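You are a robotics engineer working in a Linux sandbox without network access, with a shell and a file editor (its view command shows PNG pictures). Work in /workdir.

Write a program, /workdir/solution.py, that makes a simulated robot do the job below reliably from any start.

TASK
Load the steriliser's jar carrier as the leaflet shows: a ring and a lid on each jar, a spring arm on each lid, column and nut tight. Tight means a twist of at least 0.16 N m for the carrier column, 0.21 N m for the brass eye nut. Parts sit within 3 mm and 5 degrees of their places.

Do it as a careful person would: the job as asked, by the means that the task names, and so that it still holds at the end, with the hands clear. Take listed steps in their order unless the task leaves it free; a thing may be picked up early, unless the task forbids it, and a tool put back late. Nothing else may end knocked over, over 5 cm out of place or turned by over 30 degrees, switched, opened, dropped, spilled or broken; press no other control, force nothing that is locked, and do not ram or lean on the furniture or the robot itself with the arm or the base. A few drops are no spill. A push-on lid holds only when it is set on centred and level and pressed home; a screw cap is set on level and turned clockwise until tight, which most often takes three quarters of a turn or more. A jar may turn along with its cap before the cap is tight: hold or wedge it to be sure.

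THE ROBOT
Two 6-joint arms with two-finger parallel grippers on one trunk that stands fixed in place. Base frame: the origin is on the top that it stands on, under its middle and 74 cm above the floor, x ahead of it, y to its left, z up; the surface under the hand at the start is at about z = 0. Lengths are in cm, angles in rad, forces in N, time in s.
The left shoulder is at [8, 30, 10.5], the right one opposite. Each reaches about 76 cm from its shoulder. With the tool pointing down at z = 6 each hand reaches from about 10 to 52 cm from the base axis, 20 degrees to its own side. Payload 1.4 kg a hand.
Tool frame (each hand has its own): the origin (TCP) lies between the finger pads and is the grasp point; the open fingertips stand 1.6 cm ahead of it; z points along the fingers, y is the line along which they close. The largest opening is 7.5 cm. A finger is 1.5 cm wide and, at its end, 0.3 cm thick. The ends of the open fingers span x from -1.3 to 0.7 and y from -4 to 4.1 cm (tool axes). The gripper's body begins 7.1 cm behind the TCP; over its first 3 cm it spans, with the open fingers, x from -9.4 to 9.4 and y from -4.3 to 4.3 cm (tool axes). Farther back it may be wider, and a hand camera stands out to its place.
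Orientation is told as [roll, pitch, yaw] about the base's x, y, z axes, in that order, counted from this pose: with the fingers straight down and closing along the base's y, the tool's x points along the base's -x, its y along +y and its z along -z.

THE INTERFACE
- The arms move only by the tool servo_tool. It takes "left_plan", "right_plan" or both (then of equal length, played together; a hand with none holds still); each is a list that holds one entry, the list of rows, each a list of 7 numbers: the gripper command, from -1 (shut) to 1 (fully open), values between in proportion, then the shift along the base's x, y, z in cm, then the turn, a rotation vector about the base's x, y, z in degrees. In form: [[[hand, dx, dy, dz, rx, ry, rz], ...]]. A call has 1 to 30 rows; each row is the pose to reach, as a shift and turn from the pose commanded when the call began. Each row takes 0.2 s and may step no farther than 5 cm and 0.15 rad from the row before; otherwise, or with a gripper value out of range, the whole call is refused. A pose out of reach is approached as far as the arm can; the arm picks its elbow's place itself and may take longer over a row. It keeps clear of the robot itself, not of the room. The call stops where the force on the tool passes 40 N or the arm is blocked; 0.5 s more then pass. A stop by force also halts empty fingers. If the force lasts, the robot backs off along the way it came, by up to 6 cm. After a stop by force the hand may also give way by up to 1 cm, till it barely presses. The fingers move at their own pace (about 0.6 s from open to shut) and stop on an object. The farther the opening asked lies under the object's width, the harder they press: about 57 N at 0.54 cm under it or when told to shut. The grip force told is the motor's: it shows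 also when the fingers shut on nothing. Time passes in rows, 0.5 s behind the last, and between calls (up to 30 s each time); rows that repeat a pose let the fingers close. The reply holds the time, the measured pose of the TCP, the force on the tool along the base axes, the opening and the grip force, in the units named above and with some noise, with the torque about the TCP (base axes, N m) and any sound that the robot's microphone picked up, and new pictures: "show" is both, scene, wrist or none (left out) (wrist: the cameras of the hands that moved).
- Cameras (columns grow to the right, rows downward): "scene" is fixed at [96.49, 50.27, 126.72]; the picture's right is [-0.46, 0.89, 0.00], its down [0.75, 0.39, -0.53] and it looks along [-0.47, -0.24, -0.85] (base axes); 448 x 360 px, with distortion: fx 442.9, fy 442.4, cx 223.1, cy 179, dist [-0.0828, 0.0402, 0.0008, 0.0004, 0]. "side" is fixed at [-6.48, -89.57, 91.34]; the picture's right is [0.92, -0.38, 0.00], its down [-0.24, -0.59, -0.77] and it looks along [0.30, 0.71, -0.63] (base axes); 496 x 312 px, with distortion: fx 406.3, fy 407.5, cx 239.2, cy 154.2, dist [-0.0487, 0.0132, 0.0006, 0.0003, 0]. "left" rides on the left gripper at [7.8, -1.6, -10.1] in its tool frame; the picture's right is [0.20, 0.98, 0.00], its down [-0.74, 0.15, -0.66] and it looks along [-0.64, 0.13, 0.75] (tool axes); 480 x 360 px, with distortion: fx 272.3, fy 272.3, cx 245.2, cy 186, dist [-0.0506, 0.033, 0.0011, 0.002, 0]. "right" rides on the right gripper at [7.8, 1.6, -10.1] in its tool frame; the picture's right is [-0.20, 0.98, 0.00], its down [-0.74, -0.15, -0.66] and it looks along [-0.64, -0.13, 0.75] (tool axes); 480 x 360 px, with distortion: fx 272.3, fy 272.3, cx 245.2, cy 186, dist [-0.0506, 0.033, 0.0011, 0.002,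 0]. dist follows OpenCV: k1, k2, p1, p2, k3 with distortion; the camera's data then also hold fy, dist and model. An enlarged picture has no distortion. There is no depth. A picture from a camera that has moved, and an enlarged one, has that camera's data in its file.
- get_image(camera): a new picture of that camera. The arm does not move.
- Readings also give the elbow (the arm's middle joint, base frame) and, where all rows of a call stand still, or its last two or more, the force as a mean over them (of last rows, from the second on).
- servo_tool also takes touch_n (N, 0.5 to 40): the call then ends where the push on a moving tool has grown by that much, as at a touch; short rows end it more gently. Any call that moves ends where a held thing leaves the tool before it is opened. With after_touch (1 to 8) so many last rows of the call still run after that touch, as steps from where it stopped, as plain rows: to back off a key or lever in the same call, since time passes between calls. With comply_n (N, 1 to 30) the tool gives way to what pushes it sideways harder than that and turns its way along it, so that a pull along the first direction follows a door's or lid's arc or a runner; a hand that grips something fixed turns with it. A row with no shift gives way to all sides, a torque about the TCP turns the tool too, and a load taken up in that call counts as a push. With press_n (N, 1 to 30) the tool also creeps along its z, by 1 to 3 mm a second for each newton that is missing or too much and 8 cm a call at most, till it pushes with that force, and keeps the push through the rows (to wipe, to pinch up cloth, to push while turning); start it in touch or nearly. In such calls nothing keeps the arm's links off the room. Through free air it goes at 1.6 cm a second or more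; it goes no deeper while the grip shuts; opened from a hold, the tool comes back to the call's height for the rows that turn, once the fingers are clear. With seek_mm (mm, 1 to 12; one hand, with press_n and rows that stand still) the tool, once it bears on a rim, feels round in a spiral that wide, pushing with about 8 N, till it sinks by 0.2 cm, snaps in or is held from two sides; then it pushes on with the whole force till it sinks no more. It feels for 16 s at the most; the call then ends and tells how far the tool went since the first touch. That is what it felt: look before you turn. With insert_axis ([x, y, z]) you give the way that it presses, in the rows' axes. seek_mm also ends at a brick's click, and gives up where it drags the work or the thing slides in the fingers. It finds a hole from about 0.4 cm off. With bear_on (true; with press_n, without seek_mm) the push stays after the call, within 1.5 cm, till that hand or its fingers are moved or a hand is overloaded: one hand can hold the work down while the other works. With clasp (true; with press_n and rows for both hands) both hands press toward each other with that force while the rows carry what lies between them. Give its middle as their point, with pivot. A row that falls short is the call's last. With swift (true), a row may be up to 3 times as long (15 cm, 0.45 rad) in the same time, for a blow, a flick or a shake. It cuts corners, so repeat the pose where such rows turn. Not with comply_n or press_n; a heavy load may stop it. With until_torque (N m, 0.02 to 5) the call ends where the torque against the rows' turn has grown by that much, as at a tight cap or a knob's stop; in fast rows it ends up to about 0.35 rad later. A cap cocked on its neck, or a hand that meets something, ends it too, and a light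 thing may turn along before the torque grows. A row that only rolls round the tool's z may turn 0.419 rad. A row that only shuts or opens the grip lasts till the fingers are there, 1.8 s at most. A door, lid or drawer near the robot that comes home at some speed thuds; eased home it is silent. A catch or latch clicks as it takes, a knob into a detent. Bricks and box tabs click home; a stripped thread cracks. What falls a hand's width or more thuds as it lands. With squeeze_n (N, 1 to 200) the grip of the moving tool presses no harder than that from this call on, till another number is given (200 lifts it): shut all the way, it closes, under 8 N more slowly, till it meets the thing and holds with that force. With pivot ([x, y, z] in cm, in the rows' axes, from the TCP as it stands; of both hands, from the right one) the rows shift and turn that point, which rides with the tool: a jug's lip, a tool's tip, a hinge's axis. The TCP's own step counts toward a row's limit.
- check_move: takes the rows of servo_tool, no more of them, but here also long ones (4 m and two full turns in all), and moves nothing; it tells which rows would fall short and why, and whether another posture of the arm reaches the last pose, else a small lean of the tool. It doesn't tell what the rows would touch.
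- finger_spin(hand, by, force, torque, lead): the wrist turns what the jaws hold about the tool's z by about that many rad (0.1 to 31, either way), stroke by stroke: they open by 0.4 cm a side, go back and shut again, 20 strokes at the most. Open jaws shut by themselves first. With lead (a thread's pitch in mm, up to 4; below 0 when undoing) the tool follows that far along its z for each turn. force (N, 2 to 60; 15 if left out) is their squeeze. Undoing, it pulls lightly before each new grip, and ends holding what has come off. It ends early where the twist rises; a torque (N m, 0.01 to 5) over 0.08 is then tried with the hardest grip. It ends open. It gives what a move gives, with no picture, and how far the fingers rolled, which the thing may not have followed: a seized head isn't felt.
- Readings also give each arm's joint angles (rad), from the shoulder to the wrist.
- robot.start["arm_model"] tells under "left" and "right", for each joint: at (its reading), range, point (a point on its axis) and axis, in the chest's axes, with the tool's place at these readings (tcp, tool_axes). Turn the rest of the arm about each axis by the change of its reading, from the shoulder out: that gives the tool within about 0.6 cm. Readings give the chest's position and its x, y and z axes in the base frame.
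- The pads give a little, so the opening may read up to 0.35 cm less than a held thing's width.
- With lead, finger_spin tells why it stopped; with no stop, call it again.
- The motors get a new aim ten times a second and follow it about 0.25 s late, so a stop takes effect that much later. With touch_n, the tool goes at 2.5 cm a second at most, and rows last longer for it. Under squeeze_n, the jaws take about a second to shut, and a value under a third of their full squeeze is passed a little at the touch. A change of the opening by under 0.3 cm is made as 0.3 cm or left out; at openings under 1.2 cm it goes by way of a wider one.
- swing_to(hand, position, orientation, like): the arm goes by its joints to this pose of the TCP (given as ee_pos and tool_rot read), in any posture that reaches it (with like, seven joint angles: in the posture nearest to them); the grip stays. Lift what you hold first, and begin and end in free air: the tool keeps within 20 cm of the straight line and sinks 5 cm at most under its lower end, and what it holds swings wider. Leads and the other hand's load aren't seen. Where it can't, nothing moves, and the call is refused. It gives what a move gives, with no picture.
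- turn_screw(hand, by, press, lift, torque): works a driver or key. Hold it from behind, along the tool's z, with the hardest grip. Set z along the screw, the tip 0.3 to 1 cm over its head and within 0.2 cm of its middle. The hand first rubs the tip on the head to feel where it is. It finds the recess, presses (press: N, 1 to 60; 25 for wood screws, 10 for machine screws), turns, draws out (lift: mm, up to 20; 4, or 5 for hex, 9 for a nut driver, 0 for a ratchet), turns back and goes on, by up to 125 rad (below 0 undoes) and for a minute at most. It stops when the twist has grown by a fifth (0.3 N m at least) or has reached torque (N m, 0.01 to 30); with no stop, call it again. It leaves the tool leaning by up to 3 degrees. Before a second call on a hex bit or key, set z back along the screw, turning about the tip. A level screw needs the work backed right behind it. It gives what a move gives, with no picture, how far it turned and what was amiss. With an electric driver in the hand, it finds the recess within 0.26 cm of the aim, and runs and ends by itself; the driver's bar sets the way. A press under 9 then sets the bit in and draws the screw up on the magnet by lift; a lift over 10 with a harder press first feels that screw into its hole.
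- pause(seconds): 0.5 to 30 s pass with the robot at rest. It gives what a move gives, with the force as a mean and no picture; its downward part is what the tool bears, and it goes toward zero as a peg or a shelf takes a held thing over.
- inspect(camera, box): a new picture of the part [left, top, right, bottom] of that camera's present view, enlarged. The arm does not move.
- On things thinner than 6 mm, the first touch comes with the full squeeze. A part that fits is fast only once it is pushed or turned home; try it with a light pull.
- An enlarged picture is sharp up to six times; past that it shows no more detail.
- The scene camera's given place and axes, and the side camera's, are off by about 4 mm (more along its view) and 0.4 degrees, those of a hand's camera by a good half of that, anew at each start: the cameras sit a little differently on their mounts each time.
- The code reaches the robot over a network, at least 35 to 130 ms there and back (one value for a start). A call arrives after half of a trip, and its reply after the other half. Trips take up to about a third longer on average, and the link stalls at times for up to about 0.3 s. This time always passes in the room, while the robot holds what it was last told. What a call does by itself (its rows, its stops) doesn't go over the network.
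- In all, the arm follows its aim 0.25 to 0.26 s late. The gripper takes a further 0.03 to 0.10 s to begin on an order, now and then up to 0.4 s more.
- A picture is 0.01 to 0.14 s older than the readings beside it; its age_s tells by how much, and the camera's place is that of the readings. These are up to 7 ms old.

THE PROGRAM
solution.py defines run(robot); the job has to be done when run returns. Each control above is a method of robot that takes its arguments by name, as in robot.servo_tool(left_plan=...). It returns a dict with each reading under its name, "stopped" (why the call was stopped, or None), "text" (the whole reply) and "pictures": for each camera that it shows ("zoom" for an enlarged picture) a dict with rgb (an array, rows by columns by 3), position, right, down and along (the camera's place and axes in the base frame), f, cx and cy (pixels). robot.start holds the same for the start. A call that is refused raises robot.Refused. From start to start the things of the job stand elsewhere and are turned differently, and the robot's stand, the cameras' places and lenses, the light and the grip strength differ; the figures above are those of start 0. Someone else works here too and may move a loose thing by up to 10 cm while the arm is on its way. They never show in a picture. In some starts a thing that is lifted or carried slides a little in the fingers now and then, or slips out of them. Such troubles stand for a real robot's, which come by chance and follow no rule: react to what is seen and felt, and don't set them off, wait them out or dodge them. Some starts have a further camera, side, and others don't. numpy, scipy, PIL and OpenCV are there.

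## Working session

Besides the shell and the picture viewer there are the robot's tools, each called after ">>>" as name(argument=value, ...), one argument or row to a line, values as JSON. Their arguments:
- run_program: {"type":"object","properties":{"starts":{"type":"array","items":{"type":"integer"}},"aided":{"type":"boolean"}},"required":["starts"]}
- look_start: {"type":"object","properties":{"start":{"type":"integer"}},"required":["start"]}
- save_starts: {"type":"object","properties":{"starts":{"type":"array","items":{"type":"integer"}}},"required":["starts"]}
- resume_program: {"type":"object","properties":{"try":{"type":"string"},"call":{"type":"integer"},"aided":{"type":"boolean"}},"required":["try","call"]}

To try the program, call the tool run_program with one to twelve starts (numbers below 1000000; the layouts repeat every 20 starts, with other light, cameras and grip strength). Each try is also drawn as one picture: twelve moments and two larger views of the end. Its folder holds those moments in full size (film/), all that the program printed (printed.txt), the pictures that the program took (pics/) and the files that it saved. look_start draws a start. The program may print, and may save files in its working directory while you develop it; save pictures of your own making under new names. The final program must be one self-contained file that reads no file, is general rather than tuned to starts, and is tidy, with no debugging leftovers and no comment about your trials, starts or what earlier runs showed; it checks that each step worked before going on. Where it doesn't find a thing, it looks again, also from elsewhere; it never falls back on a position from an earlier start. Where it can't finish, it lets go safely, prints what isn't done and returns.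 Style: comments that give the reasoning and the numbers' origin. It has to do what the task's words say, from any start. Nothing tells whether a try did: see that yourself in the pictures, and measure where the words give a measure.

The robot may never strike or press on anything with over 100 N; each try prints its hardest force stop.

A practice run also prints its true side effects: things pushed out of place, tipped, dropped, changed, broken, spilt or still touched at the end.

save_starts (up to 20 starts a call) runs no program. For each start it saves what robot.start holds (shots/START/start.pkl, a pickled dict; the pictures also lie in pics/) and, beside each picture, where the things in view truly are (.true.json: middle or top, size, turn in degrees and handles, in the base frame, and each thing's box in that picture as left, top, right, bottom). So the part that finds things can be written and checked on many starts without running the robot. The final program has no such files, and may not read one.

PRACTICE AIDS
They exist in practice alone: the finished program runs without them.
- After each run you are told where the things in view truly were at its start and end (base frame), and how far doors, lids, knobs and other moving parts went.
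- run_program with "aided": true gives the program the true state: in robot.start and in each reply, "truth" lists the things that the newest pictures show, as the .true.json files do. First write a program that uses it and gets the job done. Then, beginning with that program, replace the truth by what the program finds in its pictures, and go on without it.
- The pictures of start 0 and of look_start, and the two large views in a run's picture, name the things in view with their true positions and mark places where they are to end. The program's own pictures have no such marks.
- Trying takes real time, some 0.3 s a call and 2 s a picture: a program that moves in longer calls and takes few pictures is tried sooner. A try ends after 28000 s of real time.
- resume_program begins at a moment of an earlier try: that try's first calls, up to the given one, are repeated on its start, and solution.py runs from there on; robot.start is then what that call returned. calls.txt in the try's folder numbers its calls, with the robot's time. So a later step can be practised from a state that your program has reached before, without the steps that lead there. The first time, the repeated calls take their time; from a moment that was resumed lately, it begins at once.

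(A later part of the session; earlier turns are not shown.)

```bash
cd /workdir; cat src/f_fit.py src/g_room.py src/h_job.py
```

```text
# ---------------------------------------------------------------- fitting a part's edges to pictures

def showing(table, pose, view):
    """The samples of a shape that show in a view, their pixels, and the outward normals there."""
    table = moved(table, pose)
    sight = view.pose[:3, 3] - table[:, :3]
    first, second = np.sum(table[:, 6:9] * sight, 1) > 0, np.sum(table[:, 9:12] * sight, 1) > 0
    index = np.nonzero((first != second) | (first & second & (table[:, 12] > 0)))[0]
    table, sight = table[index], sight[index]
    pixels = view.pixels(table[:, :3])
    across = cross(table[:, 3:6], sight)
    across *= np.where(np.sum(across * (table[:, 6:9] + table[:, 9:12]), 1) < 0, -1, 1)[:, None]
    normals = unit((across @ view.pose[:3, :3])[:, :2])
    free = view.sees(pixels) if len(index) else []
    return index[free], table[free, :3], pixels[free], normals[free]


def contrast(view, pixels, normals, blur, tint, tinted):
    """How well the picture has an edge across these places, from 0 to 1; 0.5 for a step of 12 %.

    The tinted ones must have more of the tint inside; for the others any change of colour counts."""
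    if blur not in view.slopes:
        level = cv2.GaussianBlur(np.log(view.rgb.astype(np.float32) + 20), (0, 0), blur)
        view.slopes[blur] = [cv2.Sobel(level, cv2.CV_32F, *way, scale=blur / 3.2) for way in ((1, 0), (0, 1))]
    right, down = (view.sample(slope, pixels) for slope in view.slopes[blur])
    across = right * normals[..., :1] + down * normals[..., 1:]
    along = down * normals[..., :1] - right * normals[..., 1:]
    # Shadows and gloss change the brightness but hardly the hue, which therefore counts double.
    change = lambda slope: norm(2 * slope - 1.4 * slope.mean(-1, keepdims=True))
    step = np.where(tinted, -across @ tint - 0.7 * np.abs(along @ tint), change(across) - 0.7 * change(along))
    step = np.maximum(step, 0) * view.sees(pixels)
    return step / (step + 0.12)


def fit_edges(kind, pose, views, doubt, reaches=(0.6, 0.4, 0.25, 0.15, 0.1, 0.06), anchor=None):
    """Pull a part's pose onto the edges in the views; gives the pose and how well they agree (0 to 1).

    doubt tells how far (cm, rad; the part's own axes, about its middle) it may be from the anchor pose."""
    middle = frame(Z * kind.height / 2)
    anchor = pose if anchor is None else anchor
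    for reach in reaches:
        rows, misses, weights, agreement = [], [], [], []
        centred = pose @ middle
        # Details lie close to each other and would be mistaken from afar.
        table = kind.outline if reach > 0.2 and len(kind.outline) else np.r_[kind.outline, kind.details]
        for view in views:
            index, points, pixels, normals = showing(table, pose, view)
            if len(points) < 8:
                continue
            scale = view.focal[0] / norm(centred[:3, 3] - view.pose[:3, 3])  # pixels per cm
            span = max(reach * scale, 2.5)
            offsets = np.linspace(-span, span, 21)
            places = pixels[:, None] + offsets[:, None] * normals[:, None]
            strength = contrast(view, places, normals[:, None], 1.2 if span < 12 else 2.0,
                                kind.tint, index[:, None] < len(kind.outline))
            peak = np.zeros_like(strength, bool)
            peak[:, 1:-1] = (strength[:, 1:-1] >= strength[:, :-2]) & (strength[:, 1:-1] > strength[:, 2:])
            rated = strength * peak * np.exp(-(offsets / span) ** 2)
            at = np.clip(rated.argmax(1), 1, 19)
            before, top, after = (strength[np.arange(len(at)), at + i] for i in (-1, 0, 1))
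            found = offsets[at] + np.clip((after - before) / np.maximum(4 * top - 2 * before - 2 * after, 1e-6),
                                          -0.5, 0.5) * span / 10
            base = view.pixels(points)
            steps = [centred @ nudged(np.eye(4), step) @ inverse(centred) for step in 1e-4 * np.eye(6)]
            rows.append(np.stack([np.sum((view.pixels(place(step, points)) - base) * normals, 1)
                                  for step in steps], 1) / 1e-4 / scale)
            misses.append(found / scale)
            weights.append((top * (rated.max(1) > 0)) ** 2)
            agreement.append(strength[:, 10])
        if not rows:
            return pose, 0.0
        rows, misses, weights = np.concatenate(rows), np.concatenate(misses), np.concatenate(weights)
        back = inverse(centred) @ anchor @ middle
        back, firmness = np.r_[back[:3, 3], rotvec(back)], 1 / np.square(doubt)
        step, noise = np.zeros(6), 0.02 + 0.4 * reach
        for tolerance in (reach, 0.6 * reach, 0.35 * reach, 0.25 * reach):
            trust = weights / (1 + ((misses - rows @ step) / tolerance) ** 2) ** 2 / noise ** 2
            step = np.linalg.solve((rows.T * trust) @ rows + np.diag(firmness),
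                                   (rows.T * trust) @ misses + firmness * back)
        pose = nudged(centred, step) @ inverse(middle)
    return pose, float(np.mean(np.concatenate(agreement)))


def agreement(kind, pose, views, blur=1.2):
    """How well a part's edges, at this pose as it is, agree with the views (0 to 1)."""
    table, strengths = np.r_[kind.outline, kind.details], []
    for view in views:
        index, _, pixels, normals = showing(table, pose, view)
        if len(index) >= 8:
            strengths.append(contrast(view, pixels[:, None], normals[:, None], blur, kind.tint,
                                      index[:, None] < len(kind.outline)).ravel())
    return float(np.concatenate(strengths).mean()) if strengths else 0.0


def follow_plate(view, guess, reach):
    """The plate's pose from a calibrated view, if it lies within this reach of a guess, however much is on it.

    The holes give it but for whole steps of their grid; the rims of plate and cups settle these."""
    pixels = find_holes(view, guess[:3, 3], Plate.radius + reach)
    if len(pixels) < 10:
        return None
    spots = place(inverse(guess), view.at_height(pixels, guess[2, 3] + PLATE_TOP))[:, :2] @ [1, 1j] / PITCH
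    angles = np.arange(-45, 45, 0.25) * DEG
    cells = np.exp(-1j * angles)[:, None] * spots
    cells = np.stack([cells.real, cells.imag], -1)
    phases = np.exp(2j * np.pi * cells).sum(1)
    best = np.argmax(np.abs(phases).sum(1) - 3 * np.abs(angles))
    shift = np.angle(phases[best]) / (2 * np.pi)
    cells = cells[best] - shift
    on_grid = norm(cells - cells.round()) < 0.2
    if on_grid.sum() < 10:
        return None
    pixels, cells, found = pixels[on_grid], cells[on_grid].round(), []
    steps = int(reach / PITCH) + 1
    for middle in itertools.product(range(-steps, steps + 1), repeat=2):
        inside = np.abs(norm(cells - middle) * PITCH - 5.5) < 3.5
        if inside.sum() >= max(10, 0.75 * len(cells)):
            pose = guess @ frame(rotation=rot(Z * angles[best])) @ frame([*(shift + middle) * PITCH, 0])
            found.append((agreement(Plate, pose, [view], 2.0), pose, middle, inside))
    if not found:
        return None
    _, pose, middle, inside = max(found, key=lambda each: each[0])
    holes = np.c_[(cells - middle) * PITCH, np.full(len(cells), PLATE_TOP)]
    camera, misfit = fit_camera(view, holes[inside], pixels[inside], inverse(pose) @ view.pose, (0.3, 0.005))
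    pose = view.pose @ inverse(camera)
    return pose if misfit < 1.5 and agreement(Plate, pose, [view]) > Plate.sure else None


# ---------------------------------------------------------------- getting about

MAT_TOP = 0.8
TALLEST = 8.5  # a jar that stands askew on a mat
# The hand behind the fingers as balls (x, y, z, radius) in the tool's axes: its body, the camera
# of either hand with its bracket, and the wrist's motors.
HAND = np.array([[x, y, -8.2, 1.6] for x in (-7.8, -4.4, -0.9) for y in (-2.8, 0, 2.8)]
                + [[7.8, -1.6, -10.3, 1.9], [7.8, 1.6, -10.3, 1.9], [3.5, 0, -11, 1.8]]
                + [[-4.4, 0, -12, 3.3], [-4.4, 0, -16.7, 3.8], [-8.4, 0, -16.7, 3.8]])
# One finger likewise, y counted from its inner face, in rows from the tip to the root of the fin.
FINGER_BALLS = np.array([[x, radius, z, radius] for z, fin, radius, count in
                         ((1.4, -0.5, 0.2, 2), (0.5, -1.2, 0.3, 3), (-0.6, -2.0, 0.4, 3), (-2.0, -3.0, 0.55, 4),
                          (-3.6, -4.3, 0.8, 4), (-5.2, -6.4, 1.05, 4), (-6.8, -8.4, 1.25, 4))
                         for x in np.linspace(fin, 0.7 - radius, count)])


def hand_balls(width):
    one = FINGER_BALLS + [0, min(width, OPENING) / 2, 0, 0]
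    return np.r_[HAND, one, one * [1, -1, 1, 1]]


class Ground:
    """The table from above, in cells of 0.5 cm: the mats, tall things (leaflet, cloth), and clear ground."""
    step = 0.5
    points = np.stack(np.broadcast_arrays(np.arange(-10, 72, step)[:, None], np.arange(-50, 88, step), 0.0), -1)

    def __init__(self, mats, tall, clear):
        self.to_mat, self.to_tall, self.to_clear = map(self.distances, (mats, tall, clear))

    def distances(self, region):
        """For each cell the distance to a region, counted below zero inside it."""
        outside = lambda mask: np.minimum(cv2.distanceTransform(mask.astype(np.uint8), cv2.DIST_L2, 5), 200)
        return self.step * (outside(~region) - outside(region))

    def at(self, field, points):
        cells = ((points[..., :2] - self.points[0, 0, :2]) / self.step).round().astype(int)
        cells = np.clip(cells, 0, np.array(field.shape) - 1)
        return field[cells[..., 0], cells[..., 1]]

    def height(self, points):
        return MAT_TOP * (self.at(self.to_mat, points) < 0)

    def distance(self, points):
        beside, above = self.at(self.to_mat, points), points[..., 2] - MAT_TOP
        to_mat = np.hypot(np.maximum(beside, 0), np.maximum(above, 0)) + np.minimum(np.maximum(beside, above), 0)
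        return np.minimum(points[..., 2], to_mat)


class Room:
    """What is known to stand on the table, and ways for the arms that keep clear of it."""

    def __init__(self, arms):
        self.arms, self.parts = arms, []
        self.ground = None  # while there is no map, or a part is missing from it, anything may stand anywhere

    def clearance(self, arm, poses, balls, skip=None, arms=True):
        """For each pose of an arm's tool, the least gap between these balls and anything else."""
        points = np.einsum("pij,bj->pbi", np.array(poses)[:, :3], np.c_[balls[:, :3], np.ones(len(balls))])
        gaps = [norm(points[..., :2]) - 5]  # the robot's pole
        if self.ground is None:
            gaps.append(points[..., 2] - TALLEST)
        else:
            # Tall things are mapped with all that they hide, so they are shunned but forbid nothing.
            to_tall = self.ground.at(self.ground.to_tall, points) - balls[:, 3]
            gaps += [self.ground.distance(points), np.maximum(to_tall, 0.9 + 0.06 * np.maximum(to_tall, -9)) + balls[:, 3]]
        low, high = points.min((0, 1)), points.max((0, 1))
        gaps += [part.distance(points) for part in self.parts
                 if part is not skip and norm(part.middle - np.clip(part.middle, low, high)) < part.radius + 10]
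        for other in self.arms:
            # The robot's own guard stops an arm well before it meets the other one.
            gaps.append(norm(points - other.foot - Z * np.clip(points[..., 2:], 0, 11)) - (5.5 if other is arm else 12))
            if arms and other is not arm:
                pose, joints, _ = other.true_chain(other.q)
                line = np.r_[joints[1:], [pose[:3, 3]]]
                gaps.append(cKDTree(np.linspace(line[:-1], line[1:], 5).reshape(-1, 3)).query(points)[0] - 12)
        return (np.min(gaps, 0) - balls[:, 3]).min(1)

    def awkwardness(self, arm, tools, part, width, rise=2.5):
        """What speaks against taking or leaving a part at each of these tool poses; infinite if it can't be done."""
        leeway = np.min([arm.leeway(drawn_back(tools, *way)) for way in ((0, 0), (3, 0.5), (0, rise))], 0)
        costs, reached = np.full(len(tools), np.inf), leeway > 0.06
        if reached.any():
            balls, tools = hand_balls(width), tools[reached]
            tips = balls[:, 2] > -1  # these are meant to come close to the ground
            hand = np.minimum(*(self.clearance(arm, drawn_back(tools, back), balls[~tips], part, False) for back in (0, 3)))
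            fingers = self.clearance(arm, tools, balls[tips], part, False)
            cost = (np.maximum(2 - hand, 0) ** 2 + 2 * np.maximum(0.8 - fingers, 0) ** 2
                    + 4 * np.maximum(0.35 - leeway[reached], 0))
            costs[reached] = np.where((hand > 0.3) & (fingers > -0.25), cost, np.inf)
        return costs

    @staticmethod
    def raised(arm, q, height, reach):
        """Joint angles with the TCP this high and within this reach, leaning outward as far as it takes."""
        pose = arm.true_chain(q)[0]
        outward = flat(pose[:3, 3] - arm.foot)
        least = max(norm(outward) - reach, 0)
        if pose[2, 3] >= height and not least:
            return q
        for lean, inward in sorted(itertools.product(range(0, 36, 5), (0, 2, 4, 7, 10)), key=lambda c: c[0] + 2 * c[1]):
            goal = frame(pose[:3, 3] + Z * max(height - pose[2, 3], 0) - unit(outward) * (least + inward),
                         rot(cross(unit(outward), Z) * lean * DEG) @ pose[:3, :3])
            found = arm.solve(goal, q) if arm.leeway(goal[None])[0] > 0 else None
            if found is not None:
                return found
        return None

    def route(self, arm, goal):
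        """Joint angles along the lowest way to a posture that leaves 2 cm to everything, else the roomiest way."""
        balls = hand_balls(arm.width)
        if arm.held:
            balls = np.r_[balls, np.c_[place(arm.hold, arm.held.hull), np.full(len(arm.held.hull), 0.2)]]
        best = -np.inf, None, False
        for reach, height in itertools.product((99, 34), (0, 7, 10, 13, 16, 19, 22)):
            ways = [(height, 99)] + [(height, reach)] * (reach < 99)
            stops = [arm.q, *(self.raised(arm, arm.q, *way) for way in ways),
                     *(self.raised(arm, goal, *way) for way in ways[::-1]), goal]
            if any(q is None for q in stops):
                continue
            path = [a + (b - a) * share for a, b in zip(stops, stops[1:]) if np.any(a != b)
                    for share in np.linspace(0, 1, int(np.abs(b - a) @ [12, 10, 8, 5, 4, 4]) + 2)[1:]] or [goal]
            poses = np.array([arm.true_chain(q)[0] for q in [arm.q] + path])
            gaps = self.clearance(arm, poses, balls, arm.held)
            # Next to either end the way needs no more room than that end has.
            ends = np.minimum(*(gaps[end] + 0.3 * norm(poses[:, :3, 3] - poses[end, :3, 3]) for end in (0, -1)))
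            spare = (gaps - np.minimum(2.0, ends)).min()
            if spare > best[0] + 0.1:
                best = spare, path, np.all(gaps > np.minimum(0.3, ends - 0.3))
            if spare > -0.15:
                break
        return best[1] if best[2] else None

    def travel(self, arm, goal):
        """Go to these joint angles; tells whether there was a way."""
        for _ in range(3):
            path = self.route(arm, goal)
            if path is None:
                return False
            arm.follow(path)
            if np.abs(arm.q - goal).max() < 0.12:
                return True
        return False


# ---------------------------------------------------------------- the job

class Scout:
    def __init__(self, robot):
        self.robot = robot
        self.left, self.right = Arm(robot, "left"), Arm(robot, "right")
        self.room = Room((self.left, self.right))
        self.plate = None

    def go(self, arm, pose):
        q = arm.posture(pose)
        if q is None:
            raise Failed(f"the {arm.side} arm cannot reach {pose[:3, 3].round()}")
        self.room.travel(arm, q)

    def overlook(self, arm, direction, reach=24.0, height=20.0, lean=15 * DEG, roll=0.0):
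        self.go(arm, arm.leaning(arm.foot + reach * heading(direction) + Z * height, lean, roll))

    def park(self, arm):
        self.overlook(arm, np.sign(arm.foot[1]) * 65 * DEG)

    # -- calibration

    def spot_plate(self):
        """Look round with the left hand till the plate is found; gives its rough middle."""
        for reach, direction in itertools.product((20, 32), (-20, 15, -50, 45)):
            self.overlook(self.left, direction * DEG, reach, 17 if reach < 25 else 15, 8 * DEG)
            found = find_plate(self.left.look(), self.left.tip + 10 * heading(direction * DEG), 26)
            if found is not None:
                return flat(found[:3, 3])
        raise Failed("the carrier base was not found")

    def calibration_postures(self, arm, middle, count):
        """Postures that show the plate and differ as much as they can, in an order that makes short ways."""
        draw, found = np.random.default_rng(0), []
        outward = rot(Z * bearing(middle - arm.foot))
        for _ in range(1500):
            lean, side, roll, distance = draw.uniform([-15, -35, -112, 24], [35, 35, 112, 42])
            tool = outward @ rot(-Y * lean * DEG) @ rot(X * side * DEG) @ rot(Z * roll * DEG) @ DOWN
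            sight = tool @ arm.eye[:3, :3] @ unit(np.array([0, -0.25, 1]))  # above the fingertips
            pose = frame(middle - distance * sight - tool @ arm.eye[:3, 3], tool)
            # The leaflet stands beyond the plate; near the foot the hand would meet its own arm.
            reach = norm(flat(place(pose, HAND[:, :3]) - arm.foot))
            if (sight[2] < -0.6 and 13 < reach.min() and reach.max() < max(42, norm(middle - arm.foot) - 8)
                    and self.room.clearance(arm, [pose], np.r_[HAND, finger_balls(OPENING)])[0] > 2):
                q = arm.posture(pose)
                found += [] if q is None else [q]
            if len(found) > 6 * count:
                break
        chosen = found[:1]
        while len(chosen) < min(count, len(found)):
            chosen.append(max(found, key=lambda q: norm(np.array(chosen) - q).min()))
        return sorted(chosen, key=lambda q: q[5])

    def plate_views(self, arm, middle, count):
        views = []
        for q in self.calibration_postures(arm, middle, count):
            if not self.room.try_travel(arm, q):
                continue
            view = arm.look(middle + circle(Plate.radius + 1, PLATE_TOP))
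            view.plate = find_plate(view, middle, 15)
            views += [] if view.plate is None else [view]
        return views

    def calibrate_arms(self):
        """Learn from pictures of the plate where the hands truly are; again if it was moved meanwhile."""
        for _ in range(3):
            views = self.plate_views(self.left, self.spot_plate(), 12)
            if len(views) >= 7:
                pose, misfit = calibrate(self.left, views)
                print(f"left arm calibrated on {len(views)} views, misfit {10 * misfit:.2f} mm")
                if misfit < 0.1:
                    break
        else:
            raise Failed("the left arm could not be calibrated")
        self.plate = Plate(pose)
        self.park(self.left)
        views = self.plate_views(self.right, pose[:3, 3], 8)
        misfit = calibrate(self.right, views, pose)[1]
        print(f"right arm calibrated on {len(views)} views, misfit {10 * misfit:.2f} mm")
        self.park(self.right)

    # -- looking round

    def lookouts(self, arm):
        """Postures to look from: above anything on the table, and too near the foot to meet the leaflet."""
        found, side = [], np.sign(arm.foot[1])
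        for direction, reach, (height, lean), roll in itertools.product(
                range(-75, 121, 15), (17, 24, 31, 38), ((15, 0), (19, 15), (23, 30)), (0, 55, -55, 105, -105)):
            pose = arm.leaning(arm.foot + reach * heading(side * direction * DEG) + Z * height, lean * DEG, roll * DEG)
            if (norm(flat(place(pose, HAND[:, :3]) - arm.foot)).max() < 42
                    and self.room.clearance(arm, [pose], np.r_[HAND, finger_balls(OPENING)], floor=TALLEST)[0] > 2):
                q = arm.posture(pose)
                found += [] if q is None else [q]
        return found

    def scan(self, arm, points, most, wanted=3):
        """Views that show each of these points about `wanted` times, picked greedily."""
        postures, chosen = self.lookouts(arm), []
        # Beyond 7 pixels a cm a view shows no more of the parts' shapes.
        worth = np.array([np.minimum(arm.sharpness(arm.true_chain(q)[0], points) / 7, 1) for q in postures])
        seen = np.zeros(len(points))
        while len(chosen) < most:
            gains = np.sum(np.exp(-seen * 2 / wanted) - np.exp(-(seen + worth) * 2 / wanted), 1)
            if gains.max() < 0.01 * len(points):
                break
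            chosen.append(postures[gains.argmax()])
            seen += worth[gains.argmax()]
            worth[gains.argmax()] = 0
        arm.open_to(OPENING)
        views = []
        while chosen:
            q = chosen.pop(int(np.argmin([norm(q - arm.q) for q in chosen])))
            views += [arm.look()] if self.room.try_travel(arm, q) else []
        return views

    def survey_views(self):
        views = []
        for arm, (low, high) in ((self.right, (-42, 20)), (self.left, (12, 80))):
            points = np.array(list(itertools.product(range(0, 67, 3), range(low, high, 3), [2.0])))
            reach = norm(flat(points - arm.foot))
            views += self.scan(arm, points[(reach > 11) & (reach < 64)], 10)
            self.park(arm)
        return views
```

```bash
cd /workdir; cat src/i_find.py src/k_job.py
```

```text
# ---------------------------------------------------------------- finding things

KINDS = (Ring, Lid, Nut, Jar, Spring, Column)


def hues(rgb):
    level = np.log(rgb.astype(np.float32) + 6)
    return np.stack([level[..., 0] - level[..., 1], level[..., 1] - level[..., 2], level.mean(-1)], -1)


def share(views, test, height, unless=None):
    """For each cell of the table, at a height, the share of the views that show a colour there, and their weight."""
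    points, total, weight = Ground.points + height * Z, 0, 0
    for view in views:
        colours = np.moveaxis(hues(cv2.GaussianBlur(view.rgb, (0, 0), 0.7)) - view.grey, -1, 0)
        pixels, sight = view.pixels(points), view.pose[:3, 3] - points
        counts = view.sees(pixels) * (sight @ view.pose[:3, 2] < 0) * (30 / norm(sight)) ** 2
        if unless is not None:
            counts = counts * (1 - view.sample(unless(*colours).astype(np.float32), pixels))
        total, weight = total + counts * view.sample(test(*colours).astype(np.float32), pixels), weight + counts
    return total / (weight + 0.05), weight


def disc(radius):
    return cv2.getStructuringElement(cv2.MORPH_ELLIPSE, (2 * round(radius / Ground.step) + 1,) * 2)


def map_ground(views, plate, feet):
    """The mats are the large blue patches; tall is what is large and neither table nor mat in nearly all views."""
    points = Ground.points
    on_plate = norm(flat(points - plate.middle)) < Plate.radius + 1
    blue = lambda red, yellow, light: (red < -0.1) & (yellow < -0.06)
    wood = lambda red, yellow, light: (red > 0.15) & (yellow > 0.2)
    patches = ((share(views, blue, MAT_TOP, Jar.coloured)[0] > 0.45) & ~on_plate).astype(np.uint8)
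    patches = cv2.morphologyEx(cv2.morphologyEx(patches, cv2.MORPH_OPEN, disc(1)), cv2.MORPH_CLOSE, disc(1.5))
    mats = np.zeros_like(patches)
    for outline in cv2.findContours(patches, cv2.RETR_EXTERNAL, cv2.CHAIN_APPROX_NONE)[0]:
        if cv2.contourArea(outline) * Ground.step ** 2 > 150:
            cv2.fillConvexPoly(mats, (16 * cv2.boxPoints(cv2.minAreaRect(outline))).round().astype(np.int32), 1, shift=4)
    table, weight = share(views, wood, 0, Jar.coloured)
    by_robot = (points[..., 0] < 11) & (np.min([np.abs(points[..., 1] - y) for y in (0, *feet[:, 1])], 0) < 13)
    clear = ((table > 0.5) | (mats > 0) | on_plate) & ~by_robot
    other = ((table < 0.2) & (weight > 0.2) & ~clear & (points[..., 0] > 11)).astype(np.uint8)
    tall = cv2.morphologyEx(cv2.morphologyEx(other, cv2.MORPH_CLOSE, disc(1.5)), cv2.MORPH_OPEN, disc(4)) > 0
    # Small things on the table are parts, which are kept track of by themselves.
    clear = cv2.morphologyEx(clear.astype(np.uint8), cv2.MORPH_CLOSE, disc(4)) > 0
    return Ground(mats > 0, tall, clear & ~tall)


def candidates(kind, views, heights, allowed):
    """Places where the views show a patch of a part's colour and shape, the best first."""
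    side = np.arange(-10, 10.1, Ground.step)
    offsets = np.stack(np.broadcast_arrays(side[:, None], side, 0), -1)
    shapes = {}
    for spin in spins(24)[:12]:
        inside = kind.covers(*np.moveaxis(place(spin, offsets)[..., :2], -1, 0)).astype(np.uint8)
        around = cv2.dilate(inside, disc(2)) - cv2.dilate(inside, disc(1))
        shapes[inside.tobytes()] = inside / inside.sum() - 0.7 * around / around.sum()
    fits = []
    for height in heights:
        colour = share(views, kind.coloured, height)[0]
        fits.append(np.max([cv2.filter2D(colour, -1, shape) for shape in shapes.values()], 0) * allowed)
    best, found = np.max(fits, 0), []
    while best.max() > 0.15 and len(found) < kind.count + 3:
        cell = np.unravel_index(best.argmax(), best.shape)
        found.append((best[cell], Ground.points[cell] + Z * heights[np.argmax([fit[cell] for fit in fits])]))
        best[norm(Ground.points - Ground.points[cell]) < 3.5] = 0
    return found


def best_fit(kind, poses, views, doubt):
    """Fit a part from each of these poses, roughly; then the likeliest three in earnest."""
    if len(poses) > 3:
        rough = [fit_edges(kind, pose, views, doubt, (0.9, 0.6, 0.35, 0.2)) for pose in poses]
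        poses = [pose for pose, _ in sorted(rough, key=lambda fit: -fit[1])[:3]]
    return max((fit_edges(kind, pose, views, doubt) for pose in poses), key=lambda fit: fit[1])


def identify(kind, point, views):
    """The pose of a part whose main body lies about at a point, and how well it agrees with the views."""
    def worth(view):
        shown = view.sees(view.pixels(point + circle(kind.radius + 0.5, 0, 12))).mean()
        return (shown ** 3 * view.focal[0] / norm(view.pose[:3, 3] - point)
                * ((point - view.pose[:3, 3]) @ view.pose[:3, 2] > 0))

    bulk = kind(np.eye(4)).bulk
    poses = [frame(point - rotation @ bulk, rotation) for rotation in kind.attitudes()]
    return best_fit(kind, poses, sorted(views, key=worth)[-3:], [0.7] * 3 + [0.15] * 3)


def detect(kind, views, room, wanted, heights):
    """Up to so many parts of a kind that the views show and the room doesn't know of yet."""
    ground = room.ground
    # The leaflet has pictures of the parts, and the robot's own foot plates are grey.
    allowed = (ground.to_tall > -1.5) & (ground.to_clear < 1)
    found = []
    for strength, point in candidates(kind, views, heights, allowed):
        if all(part.distance(point) > 0.3 or not isinstance(part, kind) for part in room.parts):
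            pose, score = identify(kind, point, views)
            if score > 0.75 * kind.sure:
                found.append((score + strength / 2, kind(pose)))
    parts = []
    for _, part in sorted(found, key=lambda each: -each[0]):
        if len(parts) < wanted and all(norm(part.bulk - other.bulk) > 2.5 + 2 * (kind is Jar)
                                       for other in parts + room.parts if isinstance(other, kind)):
            parts.append(part)
    return parts


# ---------------------------------------------------------------- the job

# Where to aim next (cm) when a part has come down on the rim; a stud catches within about 1 mm.
FEELERS = [np.zeros(3)] * 2 + [size * heading(angle * DEG) for size, angles in
                               ((0.1, (0, 180, 90, 270)), (0.17, (45, 225, 135, 315))) for angle in angles]
WRIST_STIFFNESS = STIFFNESS[5] / 100  # N m per rad


class Job(Scout):
    """Loads the carrier in the leaflet's order. The plate lies out of the right arm's reach,
    so the left hand puts everything on, and the right one brings what is too far for it."""

    # -- planning

    def best_goal(self, arm, part, grip, goals, rise):
        """Of the poses that goals(grip) offers for a part, the least awkward one, with its cost."""
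        poses, costs = goals(grip)
        costs = costs + self.room.awkwardness(arm, poses @ grip, part, part.width + 1.2, rise)
        return (costs.min(), poses[costs.argmin()]) if len(poses) else (np.inf, None)

    def best_grip(self, arm, part, goals, rise=2.5):
        """The grip with which an arm can best take a part to one of the goals, with its cost."""
        best = np.inf, None
        if not part.grips():
            return best
        costs, grips = map(np.array, zip(*part.grips()))
        costs = costs + self.room.awkwardness(arm, part.pose @ grips, part, part.width + part.spare)
        for i in np.argsort(costs):
            if costs[i] >= best[0] - 0.2:
                break
            cost = costs[i] + self.best_goal(arm, part, grips[i], goals, rise)[0]
            best = (cost, grips[i]) if cost < best[0] else best
        return best

    def spots(self, arm, part, size):
        """Clear, level places for a part that suit both this arm and the left one, with their costs."""
        ground = self.room.ground
        points = ground.points[::3, ::3].reshape(-1, 3)
        points = points + np.outer(ground.height(points), Z)
        gaps = np.min([-ground.at(ground.to_clear, points), np.abs(ground.at(ground.to_mat, points))]
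                      + [other.distance(points + 0.5 * Z) - 1.5 for other in self.room.parts if other is not part], 0)
        own, left = (norm(flat(points - each.foot)) for each in (arm, self.left))
        costs = (np.maximum(left - 32, 0) / 5 + np.maximum(own - 38, 0) / 6 + np.maximum(22 - own, 0) / 4
                 + norm(points - part.middle) / 40 + np.maximum(size + 4 - gaps, 0) / 4)
        chosen = []
        for i in np.argsort(costs):
            if gaps[i] > size + 1 and left[i] < 46 and all(norm(points[i] - points[j]) > 4 for j in chosen):
                chosen.append(i)
                if len(chosen) == 14:
                    break
        return points[chosen], costs[chosen]

    def standing_goals(self, arm, part):
        points, costs = self.spots(arm, part, part.radius)
        totter = part.totter if part.lies else 0.0
        poses = np.array([frame(point + Z * part.base * np.sin(totter)) @ spin for point in points for spin in spins(24)])

        def goals(grip):
            # Whatever tilt the part makes good by itself keeps the hand that much farther from the table.
            tilt = frame(rotation=rot(unit(cross(grip[:3, 2], -Z)) * totter))
            return poses.reshape(-1, 4, 4) @ tilt, np.repeat(costs, 24)
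        return goals

    def lying_goals(self, arm, part):
        """Ways to lay a part down again so that one of the hands can then stand it up."""
        points, costs = self.spots(arm, part, part.height / 2)
        level = along(part.pose, unit(flat(part.axis)), part.radius * Z - unit(flat(part.axis)) * part.height / 2)
        poses = np.array([frame(point) @ spin @ level for point in points for spin in spins(24)]).reshape(-1, 4, 4)
        grips = [grip for cost, grip in part.grips() if cost == 0 and 0.62 < -grip[2, 2] < 0.73]  # 45 to 50 degrees
        then = np.min([self.room.awkwardness(each, poses @ grip, part, part.width + part.spare)
                       for each in self.arms for grip in grips], 0)
        good = np.isfinite(then)
        return lambda grip: (poses[good], (np.repeat(costs, 24) + 2 * then)[good])

    # -- taking and leaving

    def take(self, arm, part, grip):
        """Take a part with this grip. Tells False if, seen from near by, it lies so that another is called for."""
        self.make_way(arm)
        arm.open_to(part.width + part.spare)
        planned = part.pose
        # A fit may spin a part about its axis, which is nothing to the fingers.
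        tool = lambda back: drawn_back(along(planned, part.axis, part.pose[:3, 3]) @ grip, back)
        self.go(arm, *(tool(back) for back in (6, 4.5, 3)))
        self.examine(arm, part)
        if not np.isfinite(self.room.awkwardness(arm, tool(0)[None], part, part.width + part.spare)[0]):
            return False
        arm.line(tool(2), step=1)
        arm.settle(tool(2), within=0.2)
        self.observe(arm, part, 0.2, 0.04)
        arm.line(tool(0.5), step=0.5, free=False)
        arm.edge_to(tool(0), free=False)
        arm.settle(tool(0), tries=2, free=False)
        arm.open_to(0, 3, squeeze_n=part.squeeze)
        if abs(arm.width - part.width) > min(0.6, 0.45 * part.width):
            self.withdraw(arm, part.width + part.spare)
            raise Lost(part)
        # Closing has drawn the part into the middle between the fingers.
        hold = inverse(arm.pose) @ part.pose
        arm.held, arm.hold = part, shifted(hold, Y * (inverse(grip)[1, 3] - hold[1, 3]))
        arm.line(shifted(arm.pose, 2.3 * Z), step=0.6)
        self.observe_held(arm)
        return True

    def withdraw(self, arm, width):
        """Open, and leave along the fingers; where that is too high for the arm, partly to the side."""
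        arm.follow([arm.q], free=False)
        arm.open_to(width, 3)
        for back, aside in ((4, 0), (3, 0), (2, 3), (2, -3), (1, 3), (1, -3)):
            lifted = drawn_back(arm.pose, back, 0.5)
            path = arm.straight([lifted, lifted @ frame(-aside * X)], 0.8)
            if path is not None:
                arm.follow(path, free=False)
                return

    def release(self, arm):
        part = arm.let_go()
        self.withdraw(arm, part.width + min(part.spare - 0.5, 1.4))
        return part

    def set_down(self, arm, goals):
        part = arm.held
        cost, goal = self.best_goal(arm, part, inverse(arm.hold), goals, 2.5)
        if not np.isfinite(cost):
            raise Failed(f"there is no place to set the {part.name} down")
        tool = lambda height: shifted(goal, Z * height) @ inverse(arm.hold)
        self.go(arm, tool(2.4), tool(1.5))
        self.observe_held(arm)
        arm.line(tool(0.7), step=0.5)
        arm.edge_to(tool(0.3), twist=2.0)
        arm.line(tool(-0.1), step=0.15, free=False, push=(0, 1))
        self.release(arm)
        if not part.lies:
            part.pose = along(part.pose, Z, flat(goal[:3, 3]) + Z * self.room.ground.height(goal[:3, 3]))
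        self.examine(arm, part)

    def bring(self, part):
        """Stand a part where the left hand can take it well, or lay it so that it can be stood up."""
        for make_goals in (self.standing_goals, self.lying_goals)[:1 + part.lies]:
            options = [(arm, make_goals(arm, part)) for arm in self.arms]
            (cost, grip), arm, goals = min(((self.best_grip(arm, part, goals), arm, goals) for arm, goals in options),
                                           key=lambda option: option[0][0])
            if np.isfinite(cost):
                if self.take(arm, part, grip):
                    self.set_down(arm, goals)
                return True
        return False

    # -- putting on

    def line_up(self, arm, seat):
        """Hold the part just over its seat and look at both, until neither turns out to be elsewhere."""
        height = 1.4 if seat.kind is Ring else seat.rim + 1.2
        aside = frame(-1.6 * X * (seat.kind is Nut))  # straight over the stud, the nut would hide it
        near = lambda grip, poses: (poses, norm(poses[:, :3, 0] - (arm.pose @ arm.hold)[:3, 0])
                                    * (norm(flat(arm.tip - seat.pose[:3, 3])) < 4))
        for _ in range(4):
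            cost, goal = self.best_goal(arm, arm.held, inverse(arm.hold), lambda grip: near(grip, seat.poses(grip)), height)
            if not np.isfinite(cost):
                return False
            tool, before = shifted(goal, Z * height) @ inverse(arm.hold) @ aside, (seat.pose, arm.hold)
            if norm(tool[:3, 3] - arm.tip) > 1 or norm(rotvec(tool @ inverse(arm.pose))) > 0.15:
                self.go(arm, shifted(tool, 0.6 * Z), tool)
            arm.line(tool, step=0.4)
            self.observe_plate(arm)
            self.observe_held(arm)
            if seat.under is not None:
                self.observe_loaded(arm, seat.under)
            if all(norm(a[:3, 3] - b[:3, 3]) < 0.6 and between(a[:3, 2], b[:3, 2]) < 0.1
                   for a, b in zip(before, (seat.pose, arm.hold))):
                return True
        return False

    def lower(self, arm, seat):
        """Lower the held part into its seat. It creeps, since the joints stick and slip by a millimetre or two."""
        part = arm.held
        for feeler in FEELERS:
            if not self.line_up(arm, seat):
                return False
            held, foot = arm.pose @ arm.hold, arm.hold[:3, 3]
            home = same_way(seat.pose, held) if seat.kind is Spring else along(held, Z, seat.pose[:3, 3])
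            tool = lambda height: shifted(home, feeler + Z * height) @ inverse(arm.hold)
            height = lambda: place(arm.pose, foot)[2] - home[2, 3]
            for above in (1.0, 0.7, 0.4, 0.2, 0.05)[seat.kind is not Nut:]:
                arm.edge_to(tool(seat.rim + above), foot, part.twist, free=above > 0.3)
            arm.edge_to(tool(seat.rim - 0.5), foot, part.twist, free=False, push=(0, 1))
            if height() < seat.rim - 0.15:
                arm.line(shifted(arm.pose, Z * (part.thread - 0.05 - height())), step=0.25, free=False, push=(0, 1.5))
                if height() < part.thread + min(0.35, seat.rim / 2):
                    return True
            arm.line(shifted(arm.pose, Z * (seat.rim + 1.2 - height())), step=0.4, free=False)
        return False

    def hook(self, arm, seat):
        """Dip the ring's free side round the neck and draw it against it, which centres it for its short fall."""
        if not self.line_up(arm, seat):
            return False
        grip = inverse(arm.hold)
        pinch = unit(flat(place(grip, 1.1 * Z)))
        direction = bearing((arm.pose @ arm.hold)[:3, :3] @ pinch)
        for gap, above in ((0.3, 1.1), (0.3, 0.7), (0.2, 0.4), (0.1, 0.25), (-0.05, 0.2)):
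            arm.edge_to(seat.hooked(grip, direction, gap, above) @ grip, place(arm.hold, -Ring.hole * pinch), 1.5,
                        free=gap > 0.15)
        return True

    # -- screwing

    def stroke(self, arm, part, grip):
        """The longest clockwise turn, up to 170 degrees, that the hand can make with this grip, as poses
        in the plate's axes. It begins with the way back to its start."""
        here = along(arm.pose @ inverse(grip), Z, flat(self.plate.pose[:3, 3]) + Z * part.pose[2, 3])
        tools = np.array([here @ frame(rotation=rot(Z * angle * DEG)) @ grip for angle in range(250, -251, -10)])
        # The wrist's last joint cannot pass its ends, so a pose counts only if no jump leads to it.
        roll = arm.postures(tools)[:, 5]
        good = (arm.leeway(tools) > 0.15) & (np.abs(np.unwrap(roll) - np.unwrap(roll)[25] + roll[25] - roll) < 1)
        good &= self.room.clearance(arm, tools, hand_balls(part.width + 1.6), part) > 0.2
        runs = [list(run) for ok, run in itertools.groupby(range(len(tools)), lambda i: good[i]) if ok]
        run = min(runs, key=lambda run: np.abs(np.array(run) - 25).min(), default=[])
        if len(run) < 5:
            raise Failed(f"the hand has no room to turn the {part.name}")
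        run = run[max(len(run) - 18, 0) // 2:][:18]
        return tools[25:run[0]:-1 if run[0] < 25 else 1], tools[run]

    def screw(self, arm):
        """Turn the part that sits on its thread clockwise, stroke by stroke, until it is tight."""
        grip, part = inverse(arm.hold), arm.let_go()
        part.pose = along(part.pose, Z, flat(self.plate.pose[:3, 3]) + Z * part.pose[2, 3])
        seated = False
        for _ in range(20):
            arm.follow([arm.q], free=False)
            arm.open_to(part.width + 1.6, 2)
            back, tools = self.stroke(arm, part, grip)
            arm.line(*back, tools[0], step=2.6)
            before = self.plate.pose[:3, 3]
            self.observe_plate(arm)
            tools = np.array([shifted(tool, flat(self.plate.pose[:3, 3] - before)) for tool in tools])
            arm.settle(tools[0], within=0.08)
            # At 15 N the fingers slip at 0.27 N m, at 30 N at twice that, which spares the thread.
            arm.open_to(0, 3, squeeze_n=30 if seated else 15)
            if abs(arm.width - part.width) > 0.5:
                self.withdraw(arm, part.width + 1.6)
                raise Lost(part)
            if seated and self.tighten(arm, part):
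                self.withdraw(arm, part.width + 1.6)
                return
            if not seated:
                seated = self.run_down(arm, tools)
                part.pose = shifted(part.pose, -0.04 * Z)  # the threads' pitch is 1 mm
            else:
                seated = False
        raise Failed(f"the {part.name} did not come tight")

    @staticmethod
    def run_down(arm, tools):
        """One stroke; tells whether the part has met its seat. Running freely it takes under 0.1 N m."""
        for piece in np.array_split(tools[1:], 4):
            arm.line(*piece, step=2.6, free=False)
            if arm.torque[2] > 0.16:
                return True
        return False

    def tighten(self, arm, part):
        """Lead the wrist by just the angle that gives twice the twist asked for, till the part follows no more.

        The hand bears down meanwhile, so that the plate does not turn along."""
        push, middle = 10, self.plate.pose[:3, 3]
        arm.follow([arm.q] * 3, free=False, push=(0, push))
        start, lead, firm = arm.pose, 2.2 * part.tight / WRIST_STIFFNESS, 0
        for _ in range(14):
            angle = rotvec(arm.pose @ inverse(start))[2] - lead
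            arm.line(turned(start, rot(Z * angle), middle), step=0.3, free=False, push=(push, push))
            firm += arm.torque[2] > 1.6 * part.tight
            if firm == 2:
                return True
        return False

    # -- the steps

    def sits(self, arm, seat, part):
        """Look whether a part sits in its seat; if so, it goes with the plate from now on."""
        self.observe_plate(arm)
        home = same_way(seat.pose, part.pose) if seat.kind is Spring else along(part.pose, Z, seat.pose[:3, 3])
        part.pose = home
        self.examine(arm, part)
        off = part.middle - place(home, Z * part.height / 2)
        turn = rotvec(part.pose @ inverse(home)) * [1, 1, seat.kind is Spring]
        if norm(flat(off)) > 0.3 or abs(off[2]) > 0.35 or norm(turn) > 5 * DEG:
            return False
        part.pose = along(part.pose, Z, flat(part.pose[:3, 3]) + Z * home[2, 3])
        seat.part = part
        self.loaded.append(part)
        return True

    def attempt(self, seat):
        """One go at filling a seat, or at getting a part to where it can be taken for it."""
        arm = self.left
        parts = sorted(self.loose(seat.kind), key=lambda part: norm(flat(part.middle - arm.foot)))
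        goals = lambda grip: (seat.poses(grip), 0.0)
        for part in parts:
            cost, grip = (np.inf, None) if part.lies else self.best_grip(arm, part, goals, seat.rim + 1.2)
            if cost < 5:
                break
        else:
            if any(self.bring(part) for part in parts):
                return
            raise Failed(f"no hand can get the {seat.kind.name} to its place")
        if not self.take(arm, part, grip):
            return
        if not (self.hook if seat.kind is Ring else self.lower)(arm, seat):
            self.set_down(arm, self.standing_goals(arm, part))
            return
        if part.thread:
            self.screw(arm)
        else:
            self.release(arm)
        self.sits(arm, seat, part)

    def fill(self, seat):
        for _ in range(10):
            try:
                self.attempt(seat)
            except Lost as lost:
                print(lost)
                self.search(lost.part)
            if seat.part is not None:
                return seat.part
        raise Failed(f"the {seat.kind.name} could not be put on")

    def load(self):
        """The heights are the parts' own, stacked: plate, jar's shoulder, ring, lid, spring's hub."""
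        plate = self.plate
        shoulder = PLATE_TOP + Jar.shoulder
        lid_top = shoulder + Ring.height + Lid.height
        stud_top = PLATE_TOP + Column.height
        column = self.fill(Seat(plate, Column, PLATE_TOP * Z, Plate.height - PLATE_TOP))
        # The far cups come first: the hand leans in from the arm's side.
        cups = sorted(Plate.cups, key=lambda cup: -norm(flat(place(plate.pose, cup) - self.left.foot)))
        jars = [self.fill(Seat(plate, Jar, cup, Plate.height - PLATE_TOP)) for cup in cups]
        for kind, height in ((Ring, shoulder), (Lid, shoulder + Ring.height)):
            for cup, jar in zip(cups, jars):
                self.fill(Seat(plate, kind, flat(cup) + Z * height, PLATE_TOP + Jar.height - height, jar))
        self.fill(Seat(plate, Spring, Z * lid_top, stud_top - lid_top))
        self.fill(Seat(plate, Nut, Z * (lid_top + Spring.height), stud_top - lid_top - Spring.height))
```

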